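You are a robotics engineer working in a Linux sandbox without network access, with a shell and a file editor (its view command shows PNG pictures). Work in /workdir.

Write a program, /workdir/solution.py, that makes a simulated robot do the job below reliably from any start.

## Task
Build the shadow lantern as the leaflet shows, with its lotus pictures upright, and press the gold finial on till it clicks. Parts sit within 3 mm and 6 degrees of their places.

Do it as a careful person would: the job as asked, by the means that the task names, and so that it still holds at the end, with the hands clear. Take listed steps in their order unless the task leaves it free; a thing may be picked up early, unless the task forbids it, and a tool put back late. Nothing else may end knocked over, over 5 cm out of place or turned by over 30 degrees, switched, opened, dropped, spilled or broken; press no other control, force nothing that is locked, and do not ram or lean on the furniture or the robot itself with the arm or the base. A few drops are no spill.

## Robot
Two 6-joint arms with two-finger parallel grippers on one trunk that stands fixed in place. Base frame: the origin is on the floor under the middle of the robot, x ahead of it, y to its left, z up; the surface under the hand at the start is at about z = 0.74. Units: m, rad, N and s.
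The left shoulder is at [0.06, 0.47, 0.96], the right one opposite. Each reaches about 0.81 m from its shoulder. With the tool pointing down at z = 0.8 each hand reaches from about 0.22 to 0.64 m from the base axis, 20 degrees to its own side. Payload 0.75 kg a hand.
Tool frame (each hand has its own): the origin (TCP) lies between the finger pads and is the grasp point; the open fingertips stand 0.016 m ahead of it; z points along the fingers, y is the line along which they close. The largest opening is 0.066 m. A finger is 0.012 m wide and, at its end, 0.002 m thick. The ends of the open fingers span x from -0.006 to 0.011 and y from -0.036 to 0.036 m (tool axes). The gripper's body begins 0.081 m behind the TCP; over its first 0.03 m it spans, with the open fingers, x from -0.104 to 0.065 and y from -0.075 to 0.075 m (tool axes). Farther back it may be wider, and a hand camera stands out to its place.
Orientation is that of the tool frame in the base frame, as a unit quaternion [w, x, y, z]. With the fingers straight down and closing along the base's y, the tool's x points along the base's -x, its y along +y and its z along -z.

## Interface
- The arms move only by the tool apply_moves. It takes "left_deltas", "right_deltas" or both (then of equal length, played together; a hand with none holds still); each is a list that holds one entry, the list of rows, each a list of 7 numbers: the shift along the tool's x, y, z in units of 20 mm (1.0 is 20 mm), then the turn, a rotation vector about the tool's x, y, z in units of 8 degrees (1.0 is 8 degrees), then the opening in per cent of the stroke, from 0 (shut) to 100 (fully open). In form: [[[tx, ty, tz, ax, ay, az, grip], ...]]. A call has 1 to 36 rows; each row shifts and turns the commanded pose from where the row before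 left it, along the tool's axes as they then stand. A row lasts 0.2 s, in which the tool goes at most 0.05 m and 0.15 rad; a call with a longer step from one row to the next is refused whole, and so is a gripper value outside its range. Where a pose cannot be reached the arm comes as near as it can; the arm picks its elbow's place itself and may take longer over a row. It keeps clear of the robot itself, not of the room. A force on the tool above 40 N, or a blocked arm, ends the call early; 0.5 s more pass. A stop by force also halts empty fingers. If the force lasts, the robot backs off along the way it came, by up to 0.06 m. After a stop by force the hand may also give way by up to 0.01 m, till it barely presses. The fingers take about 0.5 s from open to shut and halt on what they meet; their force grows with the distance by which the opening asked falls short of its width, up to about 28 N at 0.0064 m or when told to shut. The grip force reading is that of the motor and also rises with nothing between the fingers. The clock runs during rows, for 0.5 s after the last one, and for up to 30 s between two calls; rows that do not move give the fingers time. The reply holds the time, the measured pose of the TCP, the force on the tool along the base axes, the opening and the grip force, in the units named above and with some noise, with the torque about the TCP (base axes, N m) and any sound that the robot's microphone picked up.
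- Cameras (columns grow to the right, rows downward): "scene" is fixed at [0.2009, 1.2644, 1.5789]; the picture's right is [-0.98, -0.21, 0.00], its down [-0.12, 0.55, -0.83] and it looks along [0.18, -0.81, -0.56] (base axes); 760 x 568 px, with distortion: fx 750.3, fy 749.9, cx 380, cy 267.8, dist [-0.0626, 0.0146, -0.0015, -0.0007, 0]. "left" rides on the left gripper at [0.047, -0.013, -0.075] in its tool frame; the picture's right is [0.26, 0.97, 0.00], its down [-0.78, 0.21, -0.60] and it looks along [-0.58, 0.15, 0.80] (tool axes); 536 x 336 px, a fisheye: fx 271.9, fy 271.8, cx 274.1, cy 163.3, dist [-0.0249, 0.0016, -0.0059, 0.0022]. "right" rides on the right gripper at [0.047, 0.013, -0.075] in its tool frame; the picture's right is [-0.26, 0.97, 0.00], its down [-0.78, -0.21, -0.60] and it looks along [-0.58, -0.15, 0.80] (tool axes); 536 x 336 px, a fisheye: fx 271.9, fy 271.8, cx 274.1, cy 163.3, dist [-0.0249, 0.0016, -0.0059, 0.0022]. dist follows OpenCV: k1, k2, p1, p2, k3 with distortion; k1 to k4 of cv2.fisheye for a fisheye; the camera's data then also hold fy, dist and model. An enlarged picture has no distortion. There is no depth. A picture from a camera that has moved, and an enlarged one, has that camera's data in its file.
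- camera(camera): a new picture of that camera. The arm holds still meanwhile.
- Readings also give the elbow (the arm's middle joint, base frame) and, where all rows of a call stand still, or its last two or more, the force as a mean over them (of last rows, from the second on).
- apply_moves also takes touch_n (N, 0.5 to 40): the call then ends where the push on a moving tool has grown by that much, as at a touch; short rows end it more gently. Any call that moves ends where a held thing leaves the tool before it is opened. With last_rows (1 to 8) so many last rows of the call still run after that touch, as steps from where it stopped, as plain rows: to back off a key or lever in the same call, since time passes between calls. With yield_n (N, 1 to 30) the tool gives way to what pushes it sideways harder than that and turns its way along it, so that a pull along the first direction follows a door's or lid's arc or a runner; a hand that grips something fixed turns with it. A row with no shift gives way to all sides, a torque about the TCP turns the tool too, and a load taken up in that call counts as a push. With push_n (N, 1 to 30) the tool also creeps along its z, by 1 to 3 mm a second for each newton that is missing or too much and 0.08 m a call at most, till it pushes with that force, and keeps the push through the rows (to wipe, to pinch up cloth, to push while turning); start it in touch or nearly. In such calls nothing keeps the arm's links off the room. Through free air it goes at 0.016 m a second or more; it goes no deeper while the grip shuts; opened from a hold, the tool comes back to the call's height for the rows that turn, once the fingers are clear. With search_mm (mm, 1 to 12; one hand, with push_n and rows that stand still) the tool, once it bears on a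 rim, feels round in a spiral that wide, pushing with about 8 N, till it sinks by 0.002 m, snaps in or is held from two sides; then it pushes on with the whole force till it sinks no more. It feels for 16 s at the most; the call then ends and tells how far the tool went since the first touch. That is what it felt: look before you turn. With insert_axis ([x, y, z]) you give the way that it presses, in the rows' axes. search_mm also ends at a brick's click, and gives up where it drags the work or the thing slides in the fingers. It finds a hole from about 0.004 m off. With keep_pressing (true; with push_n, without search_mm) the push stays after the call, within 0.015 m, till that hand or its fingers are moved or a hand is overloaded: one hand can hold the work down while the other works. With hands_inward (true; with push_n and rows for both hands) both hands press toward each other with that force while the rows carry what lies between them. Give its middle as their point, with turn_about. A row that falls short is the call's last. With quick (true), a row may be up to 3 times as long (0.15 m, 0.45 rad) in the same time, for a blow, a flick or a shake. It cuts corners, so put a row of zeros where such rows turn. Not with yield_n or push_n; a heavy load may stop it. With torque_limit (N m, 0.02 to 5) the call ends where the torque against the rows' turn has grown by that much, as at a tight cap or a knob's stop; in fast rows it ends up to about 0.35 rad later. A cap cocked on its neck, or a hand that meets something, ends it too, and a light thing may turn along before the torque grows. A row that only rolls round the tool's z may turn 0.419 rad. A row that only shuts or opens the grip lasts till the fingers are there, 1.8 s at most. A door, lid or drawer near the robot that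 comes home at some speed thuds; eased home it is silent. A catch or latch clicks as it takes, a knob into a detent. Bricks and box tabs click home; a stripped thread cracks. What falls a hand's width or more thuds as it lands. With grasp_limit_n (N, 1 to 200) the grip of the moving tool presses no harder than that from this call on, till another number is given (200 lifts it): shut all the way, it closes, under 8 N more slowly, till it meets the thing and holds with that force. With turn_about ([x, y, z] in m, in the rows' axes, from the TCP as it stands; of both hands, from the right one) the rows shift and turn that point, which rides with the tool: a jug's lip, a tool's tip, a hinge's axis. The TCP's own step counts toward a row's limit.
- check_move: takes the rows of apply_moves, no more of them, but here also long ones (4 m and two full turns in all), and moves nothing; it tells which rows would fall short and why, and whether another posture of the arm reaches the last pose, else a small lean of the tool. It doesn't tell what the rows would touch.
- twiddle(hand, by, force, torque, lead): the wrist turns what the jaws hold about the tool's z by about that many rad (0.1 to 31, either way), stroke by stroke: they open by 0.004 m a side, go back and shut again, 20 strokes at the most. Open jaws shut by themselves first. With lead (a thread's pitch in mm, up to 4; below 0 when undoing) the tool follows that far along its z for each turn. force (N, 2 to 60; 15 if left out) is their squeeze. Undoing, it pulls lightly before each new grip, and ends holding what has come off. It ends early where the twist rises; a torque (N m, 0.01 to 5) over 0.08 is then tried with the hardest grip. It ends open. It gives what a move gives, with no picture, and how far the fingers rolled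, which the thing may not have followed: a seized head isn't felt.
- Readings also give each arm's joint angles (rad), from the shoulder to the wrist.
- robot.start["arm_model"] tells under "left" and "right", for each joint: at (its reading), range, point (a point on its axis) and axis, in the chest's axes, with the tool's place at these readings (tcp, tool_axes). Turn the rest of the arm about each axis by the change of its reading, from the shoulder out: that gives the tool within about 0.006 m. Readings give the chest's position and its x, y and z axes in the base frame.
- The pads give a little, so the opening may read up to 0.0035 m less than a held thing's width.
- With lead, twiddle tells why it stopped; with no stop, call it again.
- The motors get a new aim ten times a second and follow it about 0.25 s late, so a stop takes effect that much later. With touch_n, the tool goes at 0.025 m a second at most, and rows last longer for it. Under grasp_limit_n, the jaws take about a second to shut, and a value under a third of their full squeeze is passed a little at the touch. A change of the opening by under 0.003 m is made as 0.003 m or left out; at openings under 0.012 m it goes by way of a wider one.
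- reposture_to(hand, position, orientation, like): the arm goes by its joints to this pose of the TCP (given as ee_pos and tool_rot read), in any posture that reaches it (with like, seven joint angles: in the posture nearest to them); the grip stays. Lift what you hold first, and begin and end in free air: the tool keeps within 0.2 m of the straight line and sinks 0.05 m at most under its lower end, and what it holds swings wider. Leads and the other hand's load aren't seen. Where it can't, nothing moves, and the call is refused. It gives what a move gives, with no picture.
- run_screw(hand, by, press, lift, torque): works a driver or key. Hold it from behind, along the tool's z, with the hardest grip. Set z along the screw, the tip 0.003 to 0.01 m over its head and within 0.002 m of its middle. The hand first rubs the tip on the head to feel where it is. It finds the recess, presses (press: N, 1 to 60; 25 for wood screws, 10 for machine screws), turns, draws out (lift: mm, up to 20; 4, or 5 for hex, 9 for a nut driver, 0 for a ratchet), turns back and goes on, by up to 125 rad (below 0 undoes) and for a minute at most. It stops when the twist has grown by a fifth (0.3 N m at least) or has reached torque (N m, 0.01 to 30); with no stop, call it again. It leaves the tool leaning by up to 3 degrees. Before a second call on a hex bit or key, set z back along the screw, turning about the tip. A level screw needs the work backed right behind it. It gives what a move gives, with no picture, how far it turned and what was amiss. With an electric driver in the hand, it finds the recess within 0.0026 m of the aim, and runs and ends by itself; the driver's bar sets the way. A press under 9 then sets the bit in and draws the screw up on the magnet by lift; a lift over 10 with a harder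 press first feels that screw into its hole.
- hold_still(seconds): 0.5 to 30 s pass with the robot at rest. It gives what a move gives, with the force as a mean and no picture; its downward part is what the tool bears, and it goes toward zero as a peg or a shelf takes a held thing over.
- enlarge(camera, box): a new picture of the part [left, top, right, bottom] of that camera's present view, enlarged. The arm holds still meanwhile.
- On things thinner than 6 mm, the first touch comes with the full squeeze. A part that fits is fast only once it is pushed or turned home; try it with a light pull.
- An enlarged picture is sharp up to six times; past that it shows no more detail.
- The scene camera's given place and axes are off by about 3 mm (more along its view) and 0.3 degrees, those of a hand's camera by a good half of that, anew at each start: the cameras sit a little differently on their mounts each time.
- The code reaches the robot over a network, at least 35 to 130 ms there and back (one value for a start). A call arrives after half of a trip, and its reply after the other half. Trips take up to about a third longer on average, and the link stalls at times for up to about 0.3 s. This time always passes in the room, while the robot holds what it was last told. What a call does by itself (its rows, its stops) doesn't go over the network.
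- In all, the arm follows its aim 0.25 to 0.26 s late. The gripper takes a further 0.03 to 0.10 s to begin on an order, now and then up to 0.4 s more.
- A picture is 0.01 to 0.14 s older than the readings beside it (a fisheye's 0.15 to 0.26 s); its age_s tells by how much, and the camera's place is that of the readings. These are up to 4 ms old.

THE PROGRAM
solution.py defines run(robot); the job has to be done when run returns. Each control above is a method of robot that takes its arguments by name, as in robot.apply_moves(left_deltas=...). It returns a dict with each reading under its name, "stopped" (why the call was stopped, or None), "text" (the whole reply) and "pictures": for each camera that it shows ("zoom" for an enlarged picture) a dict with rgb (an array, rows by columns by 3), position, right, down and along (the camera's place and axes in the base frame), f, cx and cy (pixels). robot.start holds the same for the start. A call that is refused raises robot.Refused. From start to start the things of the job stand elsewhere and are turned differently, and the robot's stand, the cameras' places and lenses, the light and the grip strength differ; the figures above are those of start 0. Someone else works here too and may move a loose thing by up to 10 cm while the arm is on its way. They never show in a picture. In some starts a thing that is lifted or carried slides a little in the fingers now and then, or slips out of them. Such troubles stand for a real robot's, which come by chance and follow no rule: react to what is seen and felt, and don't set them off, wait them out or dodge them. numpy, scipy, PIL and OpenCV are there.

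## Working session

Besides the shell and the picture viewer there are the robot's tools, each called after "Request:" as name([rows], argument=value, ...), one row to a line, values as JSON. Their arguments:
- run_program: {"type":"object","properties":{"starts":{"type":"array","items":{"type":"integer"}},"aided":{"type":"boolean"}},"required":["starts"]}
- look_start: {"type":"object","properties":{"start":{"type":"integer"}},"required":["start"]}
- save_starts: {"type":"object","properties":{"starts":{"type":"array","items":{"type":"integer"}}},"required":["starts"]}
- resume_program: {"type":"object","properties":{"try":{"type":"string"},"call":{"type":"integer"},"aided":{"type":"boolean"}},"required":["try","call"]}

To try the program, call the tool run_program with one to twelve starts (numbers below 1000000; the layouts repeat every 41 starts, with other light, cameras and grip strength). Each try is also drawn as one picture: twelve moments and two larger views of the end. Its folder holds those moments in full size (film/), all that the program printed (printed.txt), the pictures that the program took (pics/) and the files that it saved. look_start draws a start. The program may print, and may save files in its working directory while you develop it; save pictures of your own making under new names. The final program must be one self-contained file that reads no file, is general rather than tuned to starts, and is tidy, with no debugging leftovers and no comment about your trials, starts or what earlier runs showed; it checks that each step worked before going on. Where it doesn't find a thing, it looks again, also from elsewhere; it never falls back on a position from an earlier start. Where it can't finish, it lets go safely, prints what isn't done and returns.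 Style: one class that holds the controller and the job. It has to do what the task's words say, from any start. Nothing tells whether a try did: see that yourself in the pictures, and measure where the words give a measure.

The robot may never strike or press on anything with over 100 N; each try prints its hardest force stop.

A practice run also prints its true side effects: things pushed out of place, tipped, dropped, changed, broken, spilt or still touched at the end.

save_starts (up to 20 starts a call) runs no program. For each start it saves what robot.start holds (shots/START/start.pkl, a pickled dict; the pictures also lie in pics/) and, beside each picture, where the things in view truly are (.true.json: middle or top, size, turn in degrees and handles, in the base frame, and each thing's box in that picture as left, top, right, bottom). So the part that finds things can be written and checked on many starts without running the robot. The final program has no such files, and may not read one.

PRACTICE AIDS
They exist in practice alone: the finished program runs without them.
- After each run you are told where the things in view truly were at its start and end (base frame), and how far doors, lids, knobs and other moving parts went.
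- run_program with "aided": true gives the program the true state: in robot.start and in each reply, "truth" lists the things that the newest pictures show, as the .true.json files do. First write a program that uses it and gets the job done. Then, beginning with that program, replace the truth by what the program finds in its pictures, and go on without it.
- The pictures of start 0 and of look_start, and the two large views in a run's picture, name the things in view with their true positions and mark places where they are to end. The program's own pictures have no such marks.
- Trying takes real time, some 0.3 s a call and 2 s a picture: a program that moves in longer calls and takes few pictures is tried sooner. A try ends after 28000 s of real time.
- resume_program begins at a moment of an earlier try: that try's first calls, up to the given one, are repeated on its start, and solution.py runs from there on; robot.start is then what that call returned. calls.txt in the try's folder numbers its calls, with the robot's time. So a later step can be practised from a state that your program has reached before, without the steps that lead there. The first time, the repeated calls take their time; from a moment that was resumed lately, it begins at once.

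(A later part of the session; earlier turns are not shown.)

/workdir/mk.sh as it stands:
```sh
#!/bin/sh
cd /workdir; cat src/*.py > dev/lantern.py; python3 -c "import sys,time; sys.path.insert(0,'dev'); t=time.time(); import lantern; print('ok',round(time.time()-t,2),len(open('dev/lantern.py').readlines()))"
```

```bash
cd /workdir && cp -r src tmp/src_037 && ./mk.sh; cat solution.py; cat dev/hooks.py; cat tmp/sum.sh; cat tmp/w.sh
```

```text
ok 0.4 1780
import sys; sys.path.insert(0,'/workdir/dev')
import hooks
def run(robot): hooks.run(robot)
"""Development logging, wrapped round lantern.py without changing it."""
import functools, pickle, time, traceback, os
import numpy as np, cv2
import lantern as L
from lantern import world
np.set_printoptions(precision=1,suppress=True,linewidth=220)
LOG=open('log.txt' if '/runs/' in os.getcwd() else '/workdir/tmp/log.txt','a',buffering=1); T0=time.time(); DEPTH=[0]; STATE={'calls':0,'views':0,'robot_s':0}
def log(*a): print('%5.0f #%-3d'%(time.time()-T0,STATE['calls'])+' '*DEPTH[0],*a,file=LOG)
def brief(x):
    if isinstance(x,L.Record): return getattr(x,'name','rec')
    if isinstance(x,np.ndarray):
        if x.shape==(4,4): return 'T%s'%np.round(x[:3,3]*1e3,1)
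        return str(np.round(x,2).tolist()) if x.size<=6 else 'a%s'%(x.shape,)
    if isinstance(x,(list,tuple)): return '['+','.join(map(brief,x))+']' if len(x)<5 else 'list%d'%len(x)
    if isinstance(x,dict): return 'dict'
    if isinstance(x,float): return '%.3g'%x
    return str(x)[:40]
def wrap(name,after=None,enter=False):
    f=getattr(L.LanternBuilder,name,None)
    if f is None: return
    @functools.wraps(f)
    def g(self,*a,**k):
        t=time.process_time()
        if enter: log('>',name,*map(brief,a))
        DEPTH[0]+=1
        try: r=f(self,*a,**k)
        except Exception as e:
            DEPTH[0]-=1; log('!',name,type(e).__name__,e); raise
        DEPTH[0]-=1
        extra=after(self,r,*a,**k) if after else ''
        if extra is not None: log(name,*([] if enter else map(brief,a[:2])),'->',brief(r),extra,'cpu %.1f'%(time.process_time()-t) if time.process_time()-t>.5 else '')
        return r
    setattr(L.LanternBuilder,name,g)
SEEN={}
KNOWN=__import__('re').compile(r'(clock|(left|right)_[\w ]+|(left|right) joints allow.*|chest \w+|stops so far): ')
def watch(truth):
    for t in truth:
        if t['name']=='lantern base' or 'board' in t['name'] or 'leaflet' in t['name']:
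            c=np.array(t['centre']); p=SEEN.setdefault(t['name'],(c,t['yaw']))
            if np.abs(c-p[0]).max()>.0035 or abs(t['yaw']-p[1])>2.5: log('MOVED',t['name'],(c-p[0])*1e3,t['yaw']-p[1]); SEEN[t['name']]=(c,t['yaw'])
class Spy:
    def __init__(s,robot): s.robot=robot; s.start=robot.start; s.Refused=robot.Refused; s.truth=robot.start.get('truth')
    def __getattr__(s,n):
        def f(**k):
            t=time.time(); r=getattr(s.robot,n)(**k); STATE['calls']+=1; STATE['robot_s']+=time.time()-t
            s.clock=r.get('clock',getattr(s,'clock',0))
            if r.get('truth'): s.truth=r['truth']; watch(r['truth'])
            if n=='enlarge': s.picture=r['pictures']['zoom']; s.box=k['box']
            odd=[l for l in r['text'].split('\n') if not KNOWN.match(l)]
            if n not in('enlarge','camera') and (odd or r['stopped']): log('TEXT',n,r['stopped'],' | '.join(odd)[:600])
            return r
        return f
def light(t): return (t.name,L.world(t),None if t.parent is None else t.parent.name)
def after_snap(self,v,arm,*a):
    i=STATE['views']; STATE['views']+=1; v.name='v%d'%i; p=self.robot.picture
    os.makedirs('v',exist_ok=True); cv2.imwrite('v/%03d.png'%i,p['rgb'][...,::-1])
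    pickle.dump(dict(f=p['f'],cx=p['cx'],cy=p['cy'],pose=v.pose,arm=arm.name,call=STATE['calls'],truth=self.robot.truth,things=[light(t) for t in self.things],
        arms={a.name:dict(joints=a.joints,width=a.width,offsets=a.offsets,mount=a.mount,footing=a.footing) for a in self.arms}),open('v/%03d.pkl'%i,'wb'))
    return 'f %.0f'%p['f']
def after_follow(self,r,arm,path,*a,**k):
    MOVES.append((arm.name,arm.aim,arm.joints-arm.offsets,arm.rising,arm.offsets,np.array(path)[-6:],arm.load and arm.load.name,np.array(self.reply[arm.name+'_contact_force'])))
    e=L.difference(arm.pose,L.forward(arm,arm.wish))*1e3
    return 'dq %s e %s w %.1f F %s'%((arm.joints-arm.wish)*1e3*(2*arm.rising-1),e[:3],arm.width*1e3,np.array(self.reply[arm.name+'_contact_force']))+' '+''.join('-+'[i] for i in arm.rising)
MOVES=[]
def after_adjust(self,r,s):
    pickle.dump((s,[a.given.mount for a in self.arms],self.base.pose,self.robot.start.get('truth')),open('sight.pkl','wb'))
    return 'base %s yaw %.1f '%(self.base.pose[:3,3]*1e3,np.degrees(np.arctan2(*self.base.pose[[1,0],0])))+' '.join('%s %s %s'%(a.offsets*1e3,L.difference(a.mount,a.given.mount)*1e3,L.difference(a.footing,a.given.footing)*1e3) for a in self.arms)
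def after_calibrate(self,r):
    b=[t for t in self.robot.truth or [] if t['name']=='lantern base']
    save(self)
    return 'TRUE %s'%[(t['centre'],t['yaw']) for t in b]
wrap('enlarge',after_snap); wrap('follow',after_follow); wrap('adjust',after_adjust); wrap('calibrate',after_calibrate,True)
wrap('synchronise',lambda s,r,a:'aim-read %s'%((a.aim-a.joints+a.offsets)*1e3))
wrap('route',lambda s,r,*a,**k:None if r and len(r)==1 else '')
for n in('vantage','locate'): wrap(n)
wrap('overview',lambda s,r:'',True)
def pose_text(T): return '%s ax%s'%(np.round(T[:3,3]*1e3,1),np.round(np.degrees(T[:2,2]),1))
def true_text(self,part):
    c=L.middle(part); ts=[t for t in self.robot.truth or [] if part.name[:-2] in t['name'] and 'board' not in t['name']]
    if not ts: return ''
    t=min(ts,key=lambda t:L.length(t['centre']-c)); return 'mine-true %s tilt %d'%((c-t['centre'])*1e3,t['tilt'])
def seated_text(self,part):
    T=self.robot.truth or []; b=[t for t in T if t['name']=='lantern base']; c=L.middle(part); ts=[t for t in T if part.name[:-2] in t['name'] and 'board' not in t['name']]
    if not b or not ts: return ''
    t=min(ts,key=lambda t:L.length(t['centre']-c)); return 'TRUEREL%s'%((np.array(t['centre'])-[*b[0]['centre'][:2],.74])@L.turn(2,np.radians(b[0]['yaw']))[:3,:3]*1e3)
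def overlay(v,things,scene):
    im=v.image[...,::-1].copy()
    for e in L.matches([v],things,scene,L.MM):
        ok=(e.weights>.3)&(np.abs(e.offsets)<np.maximum(1,.4*L.MM*e.scale))
        for p,o,t in zip(e.pixels,ok,e.telling): cv2.circle(im,tuple(np.round(p*8).astype(int).tolist()),8,((0,255,0) if o else (255,0,255)) if t else ((255,255,0) if o else (128,0,128)),-1,cv2.LINE_AA,3)
    return im
_agree=L.agreement
def agreement(views,things,scene):
    r=_agree(views,things,scene); who=__import__('sys')._getframe(1).f_code.co_name
    if who not in('locate','find_board'): log(' agree',things[0].name,'%.2f'%r,[v.name for v in views])
    if who!='find_board':
        os.makedirs('o',exist_ok=True); key=(views[-1].name,things[0].name,who)
        if r>BEST.get(key,-1):
            BEST[key]=r; cv2.imwrite('o/%s_%s_%s.jpg'%(views[-1].name,things[0].name.replace(' ',''),who),np.hstack([overlay(v,things,scene) for v in views[:4]]))
    return r
BEST={}; L.agreement=agreement
def way_text(s,w,*a): return 'cost %.1f %s %s tool z %s'%(w.cost,w.arm.name,'hand' if w.seat is None else w.seat.name,np.round(w.tool[:3,2],2).tolist())
wrap('plan',way_text)
wrap('examine',lambda s,r,part,*a:pose_text(world(part))+' '+true_text(s,part))
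wrap('relocate',lambda s,r,t:pose_text(t.pose)+' yaw %.1f'%np.degrees(np.arctan2(*t.pose[[1,0],0]))); wrap('gather_sightings')
wrap('find_board',lambda s,r,v,k,*a:str([(t.name,pose_text(t.pose)) for t in s.things if t.name==k+' board'])); wrap('find_leaflet',lambda s,r,*a:s.things[-1].name+pose_text(s.things[-1].pose)); wrap('still_there'); wrap('lower'); wrap('will_be_hemmed_in'); wrap('is_screened'); wrap('pick_options',lambda s,r,*a:'%d holds %s'%(len(r.holds),r.costs.min((1,2))) if r.costs.min()>2 or len(r.holds)>100 else None)
wrap('grip',lambda s,r,arm,part:'w %.1f '%(arm.width*1e3)+pose_text(part.pose))
wrap('release',lambda s,r,arm:'w %.1f '%(arm.width*1e3))
def after_sight(s,r,arm,seat,*a):
    t='inhand '+pose_text(arm.load.pose)
    if seat: t+=' rel '+pose_text(L.inverse(L.world(seat))@L.world(arm.load))+' base '+pose_text(s.base.pose)[:20]+' yaw %.2f'%np.degrees(np.arctan2(*s.base.pose[[1,0],0]))
    return t+' '+true_text(s,arm.load)
wrap('sight_load',after_sight)
wrap('wiggle',lambda s,r,arm:'push %.1f'%arm.push); wrap('settle',lambda s,r,arm,tool,tol,point=np.zeros(3),*a:'miss %s'%((L.apply(arm.pose,point)-L.apply(tool,point)).mean(0)*1e3))
wrap('check_seat',lambda s,r,part,seat:'%s %s'%(seated_text(s,part),true_text(s,part)))
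for n in('pick','place','hand_over','press','recover','draw_board','put_aside','search'): wrap(n,lambda *a:None,True)
wrap('take_stock',lambda s,r:save(s) or '',True); wrap('install',lambda s,r,seat:save(s) or '',True)
_print=print
L.print=lambda *a:(log('PRINT',*a),_print(*a))
def run(robot,job=None):
    import glob
    spy=Spy(robot); clock=robot.start['clock']; go=job or L.LanternBuilder.run
    if clock>0:
        f=min(sorted(glob.glob('/workdir/runs/*_start%s/ck/*_*.pkl'%os.getcwd().split('start')[-1]))[::-1],key=lambda f:abs(float(f.split('_')[-1][:-4])-clock)); log('clock',clock); b=restore(f,spy); log('resumed',f); go=job or resumed
    else: b=L.LanternBuilder(spy)
    try: go(b)
    except Exception: log(traceback.format_exc()); print(traceback.format_exc()[-300:])
    pickle.dump(MOVES,open('moves.pkl','wb'))
    log('END',STATE,'cpu %.0f'%time.process_time(),'rss',__import__('resource').getrusage(0).ru_maxrss//1000)
def resumed(b):
    if any(p not in b.things and p.pose is None for p in b.parts): b.take_stock()
    b.build()
    b.withdraw()

# checkpoints
def shared():
    m={}
    for k,v in vars(L).items():
        if isinstance(v,L.Record): m[k]=v
        elif isinstance(v,list) and v and isinstance(v[0],L.Record): m.update({'%s/%d'%(k,i):x for i,x in enumerate(v)})
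        elif k=='KINDS': m.update({'K/'+n:x for n,x in v.items()})
    return m
def save(b,label=''):
    ids={id(v):k for k,v in shared().items()}
    class P(pickle.Pickler):
        def persistent_id(s,o): return ids.get(id(o))
    os.makedirs('ck',exist_ok=True)
    d={k:v for k,v in vars(b).items() if k not in('robot','reply')}; d['reply']={k:v for k,v in b.reply.items() if k!='pictures'}
    P(open('ck/%d_%.1f.pkl'%(STATE['calls'],b.robot.clock),'wb')).dump((d,dict(STATE),b.robot.truth)); log('CHECKPOINT',label)
def restore(f,robot):
    m=shared()
    class U(pickle.Unpickler):
        def persistent_load(s,k): return m[k]
    d,st,tr=U(open(f,'rb')).load(); b=L.LanternBuilder.__new__(L.LanternBuilder); b.__dict__.update(d); b.robot=robot
    b.attempts=[]; b.reply=robot.start; b.note(robot.start)
    for a in b.arms: b.synchronise(a)
    STATE.update(st); robot.truth=tr
    return b
#!/bin/sh
# sum.sh RUN : short summary of each start's log
for d in /workdir/runs/$1_start*; do echo "== $(basename $d)"; grep -E "PRINT|Error|END|TEXT|MOVED|check_seat" $d/log.txt | grep -v -E "  ! |None stops so far|raise |^Lookup" | awk '/check_seat/{printf "%s%s ",substr($4,1,2),($0~/ True /)?"":"-BAD@"$2; next}{printf "\n%s\n",substr($0,1,150)}' | grep -v '^$'; done
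#!/bin/sh
# w.sh RUN_startS FROM TO [all] : window of a log
if [ -z "$4" ]; then F="follow|enlarge|vantage|route|adjust"; else F="zzzz"; fi
awk -v a=$2 -v b=$3 '{n=substr($2,2)+0} n>=a && n<=b' /workdir/runs/$1/log.txt | grep -v -E "$F" | cut -c7-200
```

Request:
run_program(starts=[7,13,14,19,20,21,23,16,10,17], aided=true)

```text
start 7: the program ran to its end; ended at 1685 s after 790 calls; force stops 0; side effects: none; picture: runs/037_start7/film.png
truly, at the start (base frame, m): lantern base middle [0.462, 0.0, 0.799], turned -86.0 degrees; lantern post middle [0.561, 0.368, 0.827], turned -90.0 degrees; lantern post middle [0.561, 0.308, 0.827], turned -90.0 degrees; lantern post middle [0.562, 0.248, 0.827], turned -90.0 degrees; lantern post middle [0.562, 0.188, 0.827], turned -90.0 degrees; lantern roof middle [0.388, 0.346, 0.776], turned -131.0 degrees; lotus panel middle [0.492, -0.22, 0.809], turned -90.0 degrees; lotus panel middle [0.492, -0.352, 0.809], turned -90.0 degrees; lotus panel middle [0.562, -0.22, 0.809], turned -90.0 degrees; lotus panel middle [0.562, -0.352, 0.809], turned -90.0 degrees; battery tea light middle [0.38, -0.115, 0.755], turned 180.0 degrees; battery tea light middle [0.397, -0.45, 0.764], turned -126.0 degrees; shadow drum middle [0.627, -0.311, 0.773], turned -159.0 degrees; lantern finial middle [0.454, 0.109, 0.751], turned 167.0 degrees; cake box leaflet middle [0.38, -0.851, 0.873], turned 0.0 degrees
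truly, at the end (base frame, m): lantern base middle [0.462, 0.001, 0.799], turned -86.0 degrees; lantern post middle [0.521, -0.05, 0.826], turned -86.0 degrees; lantern post middle [0.514, 0.06, 0.826], turned -175.0 degrees; lantern post middle [0.404, 0.052, 0.825], turned -176.0 degrees; lantern post middle [0.411, -0.057, 0.825], turned -176.0 degrees; lantern roof middle [0.461, 0.001, 0.915], turned 4.0 degrees; lotus panel middle [0.407, -0.003, 0.827], turned -86.0 degrees; lotus panel middle [0.459, 0.056, 0.827], turned 4.0 degrees; lotus panel middle [0.466, -0.053, 0.827], turned -176.0 degrees; lantern finial middle [0.461, 0.001, 0.949], turned 81.0 degrees
The lantern is built.

start 13: the program ran to its end; ended at 1681 s after 805 calls; force stops 0; side effects: none; picture: runs/037_start13/film.png
truly, at the start (base frame, m): lantern base middle [0.493, 0.073, 0.799], turned -99.0 degrees; lantern post middle [0.524, 0.445, 0.827], turned -87.0 degrees; lantern post middle [0.526, 0.385, 0.827], turned -87.0 degrees; lantern post middle [0.529, 0.325, 0.827], turned -87.0 degrees; lantern post middle [0.532, 0.265, 0.827], turned -87.0 degrees; lantern roof middle [0.416, 0.444, 0.776], turned -83.0 degrees; lotus panel middle [0.485, -0.107, 0.809], turned -86.0 degrees; lotus panel middle [0.494, -0.239, 0.809], turned -86.0 degrees; lotus panel middle [0.555, -0.103, 0.809], turned -86.0 degrees; lotus panel middle [0.564, -0.234, 0.809], turned -86.0 degrees; battery tea light middle [0.321, -0.024, 0.755], turned -175.0 degrees; battery tea light middle [0.316, -0.335, 0.764], turned 165.0 degrees; shadow drum middle [0.308, 0.05, 0.768], turned 90.0 degrees; lantern finial middle [0.305, 0.231, 0.761], turned 136.0 degrees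; lantern panel board middle [0.447, -0.176, 0.753], turned -86.0 degrees; lantern post board middle [0.423, 0.35, 0.753], turned -87.0 degrees
truly, at the end (base frame, m): lantern base middle [0.492, 0.072, 0.799], turned -99.0 degrees; lantern post middle [0.537, 0.009, 0.825], turned -9.0 degrees; lantern post middle [0.555, 0.118, 0.825], turned -9.0 degrees; lantern post middle [0.429, 0.027, 0.825], turned -99.0 degrees; lantern post middle [0.446, 0.135, 0.825], turned -99.0 degrees; lantern roof middle [0.491, 0.072, 0.914], turned 170.0 degrees; lotus panel middle [0.501, 0.126, 0.827], turned -10.0 degrees; lotus panel middle [0.546, 0.063, 0.827], turned -99.0 degrees; lotus panel middle [0.438, 0.081, 0.827], turned -99.0 degrees; lotus panel middle [0.483, 0.018, 0.827], turned -9.0 degrees; battery tea light middle [0.496, 0.099, 0.771], turned -33.0 degrees; battery tea light middle [0.488, 0.046, 0.771], turned -52.0 degrees; shadow drum middle [0.491, 0.072, 0.834], turned 108.0 degrees; lantern finial middle [0.491, 0.072, 0.949], turned 68.0 degrees; lantern post board middle [0.423, 0.35, 0.753], turned -87.0 degrees; cake box leaflet middle [0.38, -0.751, 0.873], turned 0.0 degrees
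The lantern is built.

start 14: the program ran to its end; ended at 2093 s after 949 calls; force stops 0; side effects: none; picture: runs/037_start14/film.png
truly, at the start (base frame, m): lantern base middle [0.408, 0.057, 0.799], turned -88.0 degrees; lantern post middle [0.444, 0.391, 0.827], turned -93.0 degrees; lantern post middle [0.441, 0.331, 0.827], turned -93.0 degrees; lantern post middle [0.438, 0.271, 0.827], turned -93.0 degrees; lantern post middle [0.436, 0.211, 0.827], turned -93.0 degrees; lantern roof middle [0.294, 0.446, 0.776], turned -41.0 degrees; lotus panel middle [0.394, -0.173, 0.809], turned -96.0 degrees; lotus panel middle [0.379, -0.304, 0.809], turned -96.0 degrees; lotus panel middle [0.464, -0.18, 0.809], turned -96.0 degrees; lotus panel middle [0.449, -0.312, 0.809], turned -96.0 degrees; battery tea light middle [0.221, 0.026, 0.764], turned -30.0 degrees; battery tea light middle [0.223, -0.37, 0.764], turned -20.0 degrees; shadow drum middle [0.22, -0.141, 0.778], turned -25.0 degrees; lantern finial middle [0.202, -0.055, 0.751], turned -149.0 degrees; lantern post board middle [0.335, 0.306, 0.753], turned -93.0 degrees; lantern panel board middle [0.344, -0.233, 0.753], turned -96.0 degrees
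truly, at the end (base frame, m): lantern base middle [0.409, 0.055, 0.799], turned -88.0 degrees; lantern post middle [0.466, 0.002, 0.825], turned -88.0 degrees; lantern post middle [0.357, -0.001, 0.825], turned -178.0 degrees; lantern post middle [0.463, 0.112, 0.825], turned -88.0 degrees; lantern post middle [0.353, 0.109, 0.825], turned -178.0 degrees; lantern roof middle [0.409, 0.054, 0.914], turned 92.0 degrees; lotus panel middle [0.355, 0.053, 0.827], turned -88.0 degrees; lotus panel middle [0.412, 0.0, 0.827], turned 2.0 degrees; lotus panel middle [0.408, 0.111, 0.827], turned 2.0 degrees; lotus panel middle [0.465, 0.057, 0.827], turned -88.0 degrees; battery tea light middle [0.409, 0.083, 0.771], turned 75.0 degrees; shadow drum middle [0.41, 0.056, 0.834], turned -132.0 degrees; lantern finial middle [0.409, 0.054, 0.949], turned 94.0 degrees; lantern post board middle [0.335, 0.306, 0.753], turned -93.0 degrees
Trying again, since the left hand has met something.
Trying again, since the left arm was halted: it has not followed its command.
Trying again, since the finial 1 does not go into its place.
The lantern is built.

start 19: the program ran to its end; ended at 1708 s after 817 calls; force stops 0; side effects: none; picture: runs/037_start19/film.png
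truly, at the start (base frame, m): lantern base middle [0.361, 0.024, 0.799], turned -96.0 degrees; lantern post middle [0.462, 0.405, 0.827], turned -93.0 degrees; lantern post middle [0.459, 0.345, 0.827], turned -93.0 degrees; lantern post middle [0.456, 0.285, 0.827], turned -93.0 degrees; lantern post middle [0.453, 0.225, 0.827], turned -93.0 degrees; lantern roof middle [0.3, 0.468, 0.775], turned 10.0 degrees; lotus panel middle [0.395, -0.155, 0.809], turned -88.0 degrees; lotus panel middle [0.398, -0.287, 0.809], turned -88.0 degrees; lotus panel middle [0.465, -0.153, 0.809], turned -88.0 degrees; lotus panel middle [0.468, -0.285, 0.809], turned -88.0 degrees; battery tea light middle [0.259, -0.409, 0.764], turned -176.0 degrees; battery tea light middle [0.522, -0.305, 0.764], turned 175.0 degrees; shadow drum middle [0.343, -0.132, 0.778], turned 89.0 degrees; lantern finial middle [0.356, 0.175, 0.753], turned -82.0 degrees; lantern panel board middle [0.353, -0.222, 0.753], turned -88.0 degrees; lantern post board middle [0.353, 0.32, 0.753], turned -93.0 degrees
truly, at the end (base frame, m): lantern base middle [0.361, 0.023, 0.799], turned -96.0 degrees; lantern post middle [0.41, -0.037, 0.825], turned -96.0 degrees; lantern post middle [0.421, 0.073, 0.825], turned -96.0 degrees; lantern post middle [0.301, -0.026, 0.825], turned 175.0 degrees; lantern post middle [0.311, 0.083, 0.825], turned 175.0 degrees; lantern roof middle [0.362, 0.022, 0.914], turned -6.0 degrees; lotus panel middle [0.306, 0.028, 0.827], turned -95.0 degrees; lotus panel middle [0.416, 0.018, 0.827], turned -95.0 degrees; lotus panel middle [0.367, 0.078, 0.827], turned -5.0 degrees; lotus panel middle [0.356, -0.031, 0.827], turned 174.0 degrees; shadow drum middle [0.361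, 0.024, 0.834], turned 128.0 degrees; lantern finial middle [0.362, 0.022, 0.949], turned 58.0 degrees; lantern post board middle [0.353, 0.32, 0.753], turned -93.0 degrees
The lantern is built.

start 20: the program ran to its end; ended at 2212 s after 1008 calls; force stops 0; side effects: none; picture: runs/037_start20/film.png
truly, at the start (base frame, m): lantern base middle [0.349, 0.033, 0.799], turned -85.0 degrees; lantern post middle [0.438, 0.368, 0.827], turned -91.0 degrees; lantern post middle [0.438, 0.308, 0.827], turned -91.0 degrees; lantern post middle [0.437, 0.248, 0.827], turned -91.0 degrees; lantern post middle [0.436, 0.188, 0.827], turned -91.0 degrees; lantern roof middle [0.266, 0.428, 0.775], turned 176.0 degrees; lotus panel middle [0.381, -0.194, 0.809], turned -89.0 degrees; lotus panel middle [0.384, -0.326, 0.809], turned -89.0 degrees; lotus panel middle [0.451, -0.192, 0.809], turned -89.0 degrees; lotus panel middle [0.454, -0.324, 0.809], turned -89.0 degrees; battery tea light middle [0.428, -0.108, 0.764], turned -120.0 degrees; battery tea light middle [0.33, -0.179, 0.773], turned 92.0 degrees; shadow drum middle [0.228, -0.315, 0.778], turned -177.0 degrees; lantern finial middle [0.224, 0.094, 0.751], turned 108.0 degrees; lantern panel board middle [0.339, -0.26, 0.753], turned -89.0 degrees; lantern post board middle [0.332, 0.279, 0.753], turned -91.0 degrees
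truly, at the end (base frame, m): lantern base middle [0.348, 0.029, 0.799], turned -86.0 degrees; lantern post middle [0.473, -0.005, 0.763], turned -65.0 degrees; lantern post middle [0.399, 0.088, 0.825], turned -177.0 degrees; lantern post middle [0.297, -0.029, 0.825], turned -176.0 degrees; lantern post middle [0.289, 0.081, 0.825], turned -176.0 degrees; lantern roof middle [0.348, 0.029, 0.914], turned 3.0 degrees; lotus panel middle [0.294, 0.026, 0.827], turned -86.0 degrees; lotus panel middle [0.401, 0.032, 0.827], turned 92.0 degrees; lotus panel middle [0.345, 0.085, 0.827], turned -176.0 degrees; lotus panel middle [0.354, -0.025, 0.827], turned -176.0 degrees; battery tea light middle [0.346, 0.057, 0.771], turned 18.0 degrees; battery tea light middle [0.35, 0.003, 0.771], turned 168.0 degrees; shadow drum middle [0.348, 0.029, 0.834], turned 83.0 degrees; lantern finial middle [0.348, 0.029, 0.949], turned 7.0 degrees; lantern post board middle [0.332, 0.279, 0.753], turned -91.0 degrees
Trying again, since the right hand has met something.
Trying again, since the right hand has met something.
Trying again, since the right hand has met something.
Trying again, since the right hand has met something.
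Trying again, since the roof 1 was not seen clearly.
Trying again, since the roof 1 was not seen clearly.
The lantern is built.

start 21: the program ran to its end; ended at 1694 s after 803 calls; force stops 0; side effects: none; picture: runs/037_start21/film.png
truly, at the start (base frame, m): lantern base middle [0.4, 0.075, 0.799], turned -98.0 degrees; lantern post middle [0.498, 0.439, 0.827], turned -89.0 degrees; lantern post middle [0.498, 0.379, 0.827], turned -89.0 degrees; lantern post middle [0.499, 0.319, 0.827], turned -89.0 degrees; lantern post middle [0.5, 0.259, 0.827], turned -89.0 degrees; lantern roof middle [0.35, 0.44, 0.776], turned -41.0 degrees; lotus panel middle [0.422, -0.111, 0.809], turned -89.0 degrees; lotus panel middle [0.425, -0.243, 0.809], turned -89.0 degrees; lotus panel middle [0.492, -0.109, 0.809], turned -89.0 degrees; lotus panel middle [0.495, -0.241, 0.809], turned -89.0 degrees; battery tea light middle [0.258, -0.109, 0.773], turned 92.0 degrees; battery tea light middle [0.265, 0.026, 0.764], turned 74.0 degrees; shadow drum middle [0.526, -0.399, 0.768], turned -137.0 degrees; lantern finial middle [0.531, 0.178, 0.751], turned -165.0 degrees; lantern panel board middle [0.381, -0.178, 0.753], turned -89.0 degrees; lantern post board middle [0.394, 0.347, 0.753], turned -89.0 degrees
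truly, at the end (base frame, m): lantern base middle [0.401, 0.076, 0.799], turned -98.0 degrees; lantern post middle [0.448, 0.013, 0.825], turned -8.0 degrees; lantern post middle [0.463, 0.123, 0.825], turned -98.0 degrees; lantern post middle [0.338, 0.029, 0.825], turned 172.0 degrees; lantern post middle [0.354, 0.138, 0.825], turned -98.0 degrees; lantern roof middle [0.401, 0.076, 0.914], turned -99.0 degrees; lotus panel middle [0.409, 0.13, 0.827], turned -8.0 degrees; lotus panel middle [0.455, 0.067, 0.827], turned -98.0 degrees; lotus panel middle [0.347, 0.082, 0.827], turned -98.0 degrees; lotus panel middle [0.394, 0.021, 0.827], turned 172.0 degrees; battery tea light middle [0.398, 0.049, 0.771], turned -60.0 degrees; battery tea light middle [0.405, 0.102, 0.771], turned -157.0 degrees; shadow drum middle [0.401, 0.076, 0.834], turned -42.0 degrees; lantern finial middle [0.401, 0.076, 0.949], turned 10.0 degrees; lantern post board middle [0.394, 0.347, 0.753], turned -89.0 degrees; cake box leaflet middle [0.33, -0.751, 0.873], turned 0.0 degrees
The lantern is built.

start 23: the program ran to its end; ended at 1616 s after 784 calls; force stops 0; side effects: none; picture: runs/037_start23/film.png
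truly, at the start (base frame, m): lantern base middle [0.415, 0.111, 0.799], turned -71.0 degrees; lantern post middle [0.493, 0.453, 0.827], turned -91.0 degrees; lantern post middle [0.492, 0.393, 0.827], turned -91.0 degrees; lantern post middle [0.49, 0.333, 0.827], turned -91.0 degrees; lantern post middle [0.489, 0.273, 0.827], turned -91.0 degrees; lantern roof middle [0.357, 0.466, 0.776], turned -116.0 degrees; lotus panel middle [0.424, -0.099, 0.809], turned -87.0 degrees; lotus panel middle [0.43, -0.231, 0.809], turned -87.0 degrees; lotus panel middle [0.494, -0.096, 0.809], turned -87.0 degrees; lotus panel middle [0.5, -0.227, 0.809], turned -87.0 degrees; battery tea light middle [0.341, -0.08, 0.773], turned 176.0 degrees; battery tea light middle [0.265, -0.343, 0.755], turned -1.0 degrees; shadow drum middle [0.378, -0.275, 0.778], turned 91.0 degrees; lantern finial middle [0.438, 0.272, 0.761], turned -18.0 degrees; lantern panel board middle [0.384, -0.167, 0.753], turned -87.0 degrees; lantern post board middle [0.386, 0.365, 0.753], turned -91.0 degrees
truly, at the end (base frame, m): lantern base middle [0.415, 0.111, 0.799], turned -71.0 degrees; lantern post middle [0.486, 0.078, 0.825], turned -161.0 degrees; lantern post middle [0.382, 0.041, 0.825], turned -161.0 degrees; lantern post middle [0.449, 0.181, 0.825], turned -160.0 degrees; lantern post middle [0.345, 0.145, 0.825], turned -161.0 degrees; lantern roof middle [0.415, 0.112, 0.914], turned -161.0 degrees; lotus panel middle [0.363, 0.093, 0.827], turned -70.0 degrees; lotus panel middle [0.433, 0.06, 0.827], turned -161.0 degrees; lotus panel middle [0.397, 0.162, 0.827], turned 20.0 degrees; lotus panel middle [0.467, 0.13, 0.827], turned -70.0 degrees; battery tea light middle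 [0.406, 0.137, 0.771], turned -177.0 degrees; battery tea light middle [0.424, 0.086, 0.771], turned -21.0 degrees; shadow drum middle [0.416, 0.111, 0.834], turned 170.0 degrees; lantern finial middle [0.415, 0.112, 0.949], turned -166.0 degrees; cake box leaflet middle [0.33, -0.701, 0.873], turned 0.0 degrees; lantern post board middle [0.386, 0.365, 0.753], turned -91.0 degrees
Trying again, since the tea light 2 has been moved.
The lantern is built.

start 16: the program ran to its end; ended at 1798 s after 844 calls; force stops 0; side effects: none; picture: runs/037_start16/film.png
truly, at the start (base frame, m): lantern base middle [0.551, 0.057, 0.799], turned -76.0 degrees; lantern post middle [0.585, 0.402, 0.827], turned -93.0 degrees; lantern post middle [0.582, 0.342, 0.827], turned -93.0 degrees; lantern post middle [0.578, 0.282, 0.827], turned -93.0 degrees; lantern post middle [0.575, 0.223, 0.827], turned -93.0 degrees; lantern roof middle [0.462, 0.425, 0.776], turned 108.0 degrees; lotus panel middle [0.52, -0.145, 0.809], turned -88.0 degrees; lotus panel middle [0.525, -0.277, 0.809], turned -88.0 degrees; lotus panel middle [0.59, -0.142, 0.809], turned -88.0 degrees; lotus panel middle [0.594, -0.274, 0.809], turned -88.0 degrees; battery tea light middle [0.33, -0.045, 0.755], turned 8.0 degrees; battery tea light middle [0.416, 0.02, 0.764], turned 155.0 degrees; shadow drum middle [0.403, -0.085, 0.778], turned 98.0 degrees; lantern finial middle [0.378, 0.207, 0.761], turned -149.0 degrees; lantern panel board middle [0.479, -0.212, 0.753], turned -88.0 degrees
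truly, at the end (base frame, m): lantern base middle [0.548, 0.057, 0.799], turned -75.0 degrees; lantern post middle [0.615, 0.018, 0.825], turned -76.0 degrees; lantern post middle [0.509, -0.01, 0.825], turned -76.0 degrees; lantern post middle [0.481, 0.096, 0.825], turned -166.0 degrees; lantern roof middle [0.549, 0.058, 0.915], turned -166.0 degrees; lotus panel middle [0.563, 0.004, 0.827], turned -165.0 degrees; lotus panel middle [0.495, 0.044, 0.827], turned -76.0 degrees; lantern finial middle [0.549, 0.058, 0.949], turned 92.0 degrees
The lantern is built.

start 10: the program ran to its end; ended at 1975 s after 919 calls; force stops 0; side effects: none; picture: runs/037_start10/film.png
truly, at the start (base frame, m): lantern base middle [0.461, 0.169, 0.799], turned -91.0 degrees; lantern post middle [0.488, 0.551, 0.827], turned -88.0 degrees; lantern post middle [0.489, 0.491, 0.827], turned -88.0 degrees; lantern post middle [0.491, 0.432, 0.827], turned -88.0 degrees; lantern post middle [0.493, 0.372, 0.827], turned -88.0 degrees; lantern roof middle [0.359, 0.506, 0.776], turned -62.0 degrees; lotus panel middle [0.443, -0.024, 0.809], turned -90.0 degrees; lotus panel middle [0.443, -0.156, 0.809], turned -90.0 degrees; lotus panel middle [0.513, -0.024, 0.809], turned -90.0 degrees; lotus panel middle [0.513, -0.156, 0.809], turned -90.0 degrees; battery tea light middle [0.378, -0.251, 0.764], turned 176.0 degrees; battery tea light middle [0.401, 0.076, 0.762], turned -7.0 degrees; shadow drum middle [0.272, -0.093, 0.778], turned -156.0 degrees; lantern finial middle [0.266, 0.287, 0.751], turned -127.0 degrees; lantern post board middle [0.385, 0.459, 0.753], turned -88.0 degrees; lantern panel board middle [0.4, -0.09, 0.753], turned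 -90.0 degrees
truly, at the end (base frame, m): lantern base middle [0.461, 0.168, 0.799], turned -91.0 degrees; lantern post middle [0.405, 0.115, 0.825], turned -91.0 degrees; lantern post middle [0.515, 0.112, 0.825], turned -92.0 degrees; lantern post middle [0.517, 0.222, 0.825], turned -91.0 degrees; lantern post middle [0.407, 0.225, 0.825], turned -92.0 degrees; lantern roof middle [0.461, 0.169, 0.914], turned -92.0 degrees; lotus panel middle [0.463, 0.223, 0.827], turned -1.0 degrees; lotus panel middle [0.516, 0.167, 0.827], turned -92.0 degrees; lotus panel middle [0.406, 0.17, 0.827], turned -91.0 degrees; lotus panel middle [0.46, 0.113, 0.827], turned -1.0 degrees; battery tea light middle [0.463, 0.196, 0.771], turned -162.0 degrees; lantern finial middle [0.461, 0.169, 0.949], turned 26.0 degrees; cake box leaflet middle [0.33, -0.651, 0.873], turned 0.0 degrees; lantern post board middle [0.385, 0.459, 0.753], turned -88.0 degrees
Trying again, since the left hand has met something.
Trying again, since the left hand does not come to rest on its target.
Trying again, since the left hand does not come to rest on its target.
The lantern is built.

start 17: the program ran to its end; ended at 1688 s after 815 calls; force stops 0; side effects: none; picture: runs/037_start17/film.png
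truly, at the start (base frame, m): lantern base middle [0.447, -0.043, 0.799], turned -67.0 degrees; lantern post middle [0.494, 0.316, 0.827], turned -87.0 degrees; lantern post middle [0.497, 0.256, 0.827], turned -87.0 degrees; lantern post middle [0.501, 0.196, 0.827], turned -87.0 degrees; lantern post middle [0.504, 0.136, 0.827], turned -87.0 degrees; lantern roof middle [0.333, 0.369, 0.775], turned 68.0 degrees; lotus panel middle [0.449, -0.258, 0.809], turned -93.0 degrees; lotus panel middle [0.443, -0.389, 0.809], turned -93.0 degrees; lotus panel middle [0.519, -0.261, 0.809], turned -93.0 degrees; lotus panel middle [0.513, -0.393, 0.809], turned -93.0 degrees; battery tea light middle [0.414, -0.388, 0.773], turned -6.0 degrees; battery tea light middle [0.592, -0.41, 0.755], turned -91.0 degrees; shadow drum middle [0.281, -0.177, 0.775], turned -72.0 degrees; lantern finial middle [0.243, -0.016, 0.751], turned 152.0 degrees; lantern panel board middle [0.403, -0.322, 0.753], turned -93.0 degrees; lantern post board middle [0.394, 0.22, 0.753], turned -87.0 degrees
truly, at the end (base frame, m): lantern base middle [0.448, -0.044, 0.799], turned -67.0 degrees; lantern post middle [0.52, -0.073, 0.825], turned -67.0 degrees; lantern post middle [0.477, 0.028, 0.825], turned -157.0 degrees; lantern post middle [0.376, -0.015, 0.825], turned -157.0 degrees; lantern post middle [0.418, -0.116, 0.825], turned 113.0 degrees; lantern roof middle [0.449, -0.044, 0.914], turned -67.0 degrees; lotus panel middle [0.427, 0.006, 0.827], turned -157.0 degrees; lotus panel middle [0.499, -0.022, 0.827], turned -67.0 degrees; lotus panel middle [0.398, -0.066, 0.827], turned -67.0 degrees; lotus panel middle [0.469, -0.095, 0.827], turned -157.0 degrees; battery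 tea light middle [0.437, -0.02, 0.771], turned 138.0 degrees; shadow drum middle [0.448, -0.044, 0.834], turned -121.0 degrees; lantern finial middle [0.449, -0.044, 0.949], turned -127.0 degrees; lantern panel board middle [0.402, -0.322, 0.753], turned -93.0 degrees
Trying again, since the right arm has no free way.
The lantern is built.
```

```bash
cd /workdir && tmp/sum.sh 037
```

```text
== 037_start10
te te dr po po po po 
 1439 #505  PRINT Trying again, since the left hand has met something.
pa pa pa 
 2114 #718  PRINT Trying again, since the left hand does not come to rest on its target.
 2181 #749  PRINT Trying again, since the left hand does not come to rest on its target.
pa ro 
 2615 #907     TEXT apply_moves None heard: snap
fi 
 2637 #919 PRINT The lantern is built.
 2637 #919 END {'calls': 919, 'views': 233, 'robot_s': 2484.2723546028137} cpu 137 rss 233
== 037_start13
te te dr po po po po pa pa pa pa ro 
 2349 #793     TEXT apply_moves None heard: snap
fi 
 2372 #805 PRINT The lantern is built.
 2372 #805 END {'calls': 805, 'views': 222, 'robot_s': 2229.540762424469} cpu 128 rss 227
== 037_start14
te te dr 
  760 #246     TEXT apply_moves None left hand out of reach, approached as far as the arm can: row 1 (row 1: the arm would meet the robot's body; shor
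  761 #247     TEXT apply_moves None left hand out of reach, approached as far as the arm can: row 1 (row 1: the arm would meet the robot's body; shor
  762 #248     TEXT apply_moves None left hand out of reach, approached as far as the arm can: row 1 (row 1: the arm would meet the robot's body; shor
  762 #249     TEXT apply_moves None left hand out of reach, approached as far as the arm can: row 1 (row 1: the arm would meet the robot's body; shor
  763 #250     TEXT apply_moves None left hand out of reach, approached as far as the arm can: row 1 (row 1: the arm would meet the robot's body; shor
  763 #250  PRINT Trying again, since the left hand has met something.
  765 #252    TEXT apply_moves None left hand out of reach, approached as far as the arm can: row 2 (row 2: the arm would meet the robot's body; short
  765 #252  PRINT Trying again, since the left arm was halted: it has not followed its command.
 1000 #342  PRINT Trying again, since the finial 1 does not go into its place.
po po po po pa pa pa pa ro 
 3132 #936     TEXT apply_moves None heard: snap
fi 
 3157 #948 PRINT The lantern is built.
 3157 #948 END {'calls': 948, 'views': 272, 'robot_s': 2872.8217067718506} cpu 270 rss 240
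== 037_start16
te te dr po po po po pa pa pa pa ro 
 2449 #832     TEXT apply_moves None heard: snap
fi 
 2471 #844 PRINT The lantern is built.
 2471 #844 END {'calls': 844, 'views': 229, 'robot_s': 2333.0831043720245} cpu 128 rss 227
== 037_start17
te te dr po po po 
 1067 #387  PRINT Trying again, since the right arm has no free way.
po pa pa pa pa ro 
 2328 #803     TEXT apply_moves None heard: snap
fi 
 2354 #815 PRINT The lantern is built.
 2354 #815 END {'calls': 815, 'views': 216, 'robot_s': 2208.480843067169} cpu 126 rss 285
== 037_start19
te te dr po po po po pa pa pa pa ro 
 2377 #798     TEXT apply_moves None heard: snap
fi 
 2417 #817 PRINT The lantern is built.
 2417 #817 END {'calls': 817, 'views': 217, 'robot_s': 2256.0192544460297} cpu 146 rss 238
== 037_start20
te te dr po po po po 
 1309 #446  PRINT Trying again, since the right hand has met something.
 1402 #469  PRINT Trying again, since the right hand has met something.
 1493 #492  PRINT Trying again, since the right hand has met something.
 1896 #585    MOVED lantern base [-1. -4.  0.] -1.0
pa pa pa 
 2629 #798  PRINT Trying again, since the right hand has met something.
pa 
 2826 #877  PRINT Trying again, since the roof 1 was not seen clearly.
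 2913 #893  PRINT Trying again, since the roof 1 was not seen clearly.
ro 
 3259 #996     TEXT apply_moves None heard: snap
fi 
 3280 #1008 PRINT The lantern is built.
 3280 #1008 END {'calls': 1008, 'views': 271, 'robot_s': 2998.3554854393005} cpu 263 rss 269
== 037_start21
te te dr po po po po pa pa pa pa ro 
 2422 #791     TEXT apply_moves None heard: snap
fi 
 2442 #803 PRINT The lantern is built.
 2442 #803 END {'calls': 803, 'views': 232, 'robot_s': 2256.2915692329407} cpu 172 rss 226
== 037_start23
te 
  508 #172  PRINT Trying again, since the tea light 2 has been moved.
te dr po po po po pa pa pa pa ro 
 2163 #772     TEXT apply_moves None heard: snap
fi 
 2186 #784 PRINT The lantern is built.
 2186 #784 END {'calls': 784, 'views': 221, 'robot_s': 2047.2053184509277} cpu 131 rss 232
== 037_start7
te te dr po po po po pa pa pa pa ro 
 2317 #778     TEXT apply_moves None heard: snap
fi 
 2341 #790 PRINT The lantern is built.
 2341 #790 END {'calls': 790, 'views': 215, 'robot_s': 2204.6805517673492} cpu 126 rss 228
```

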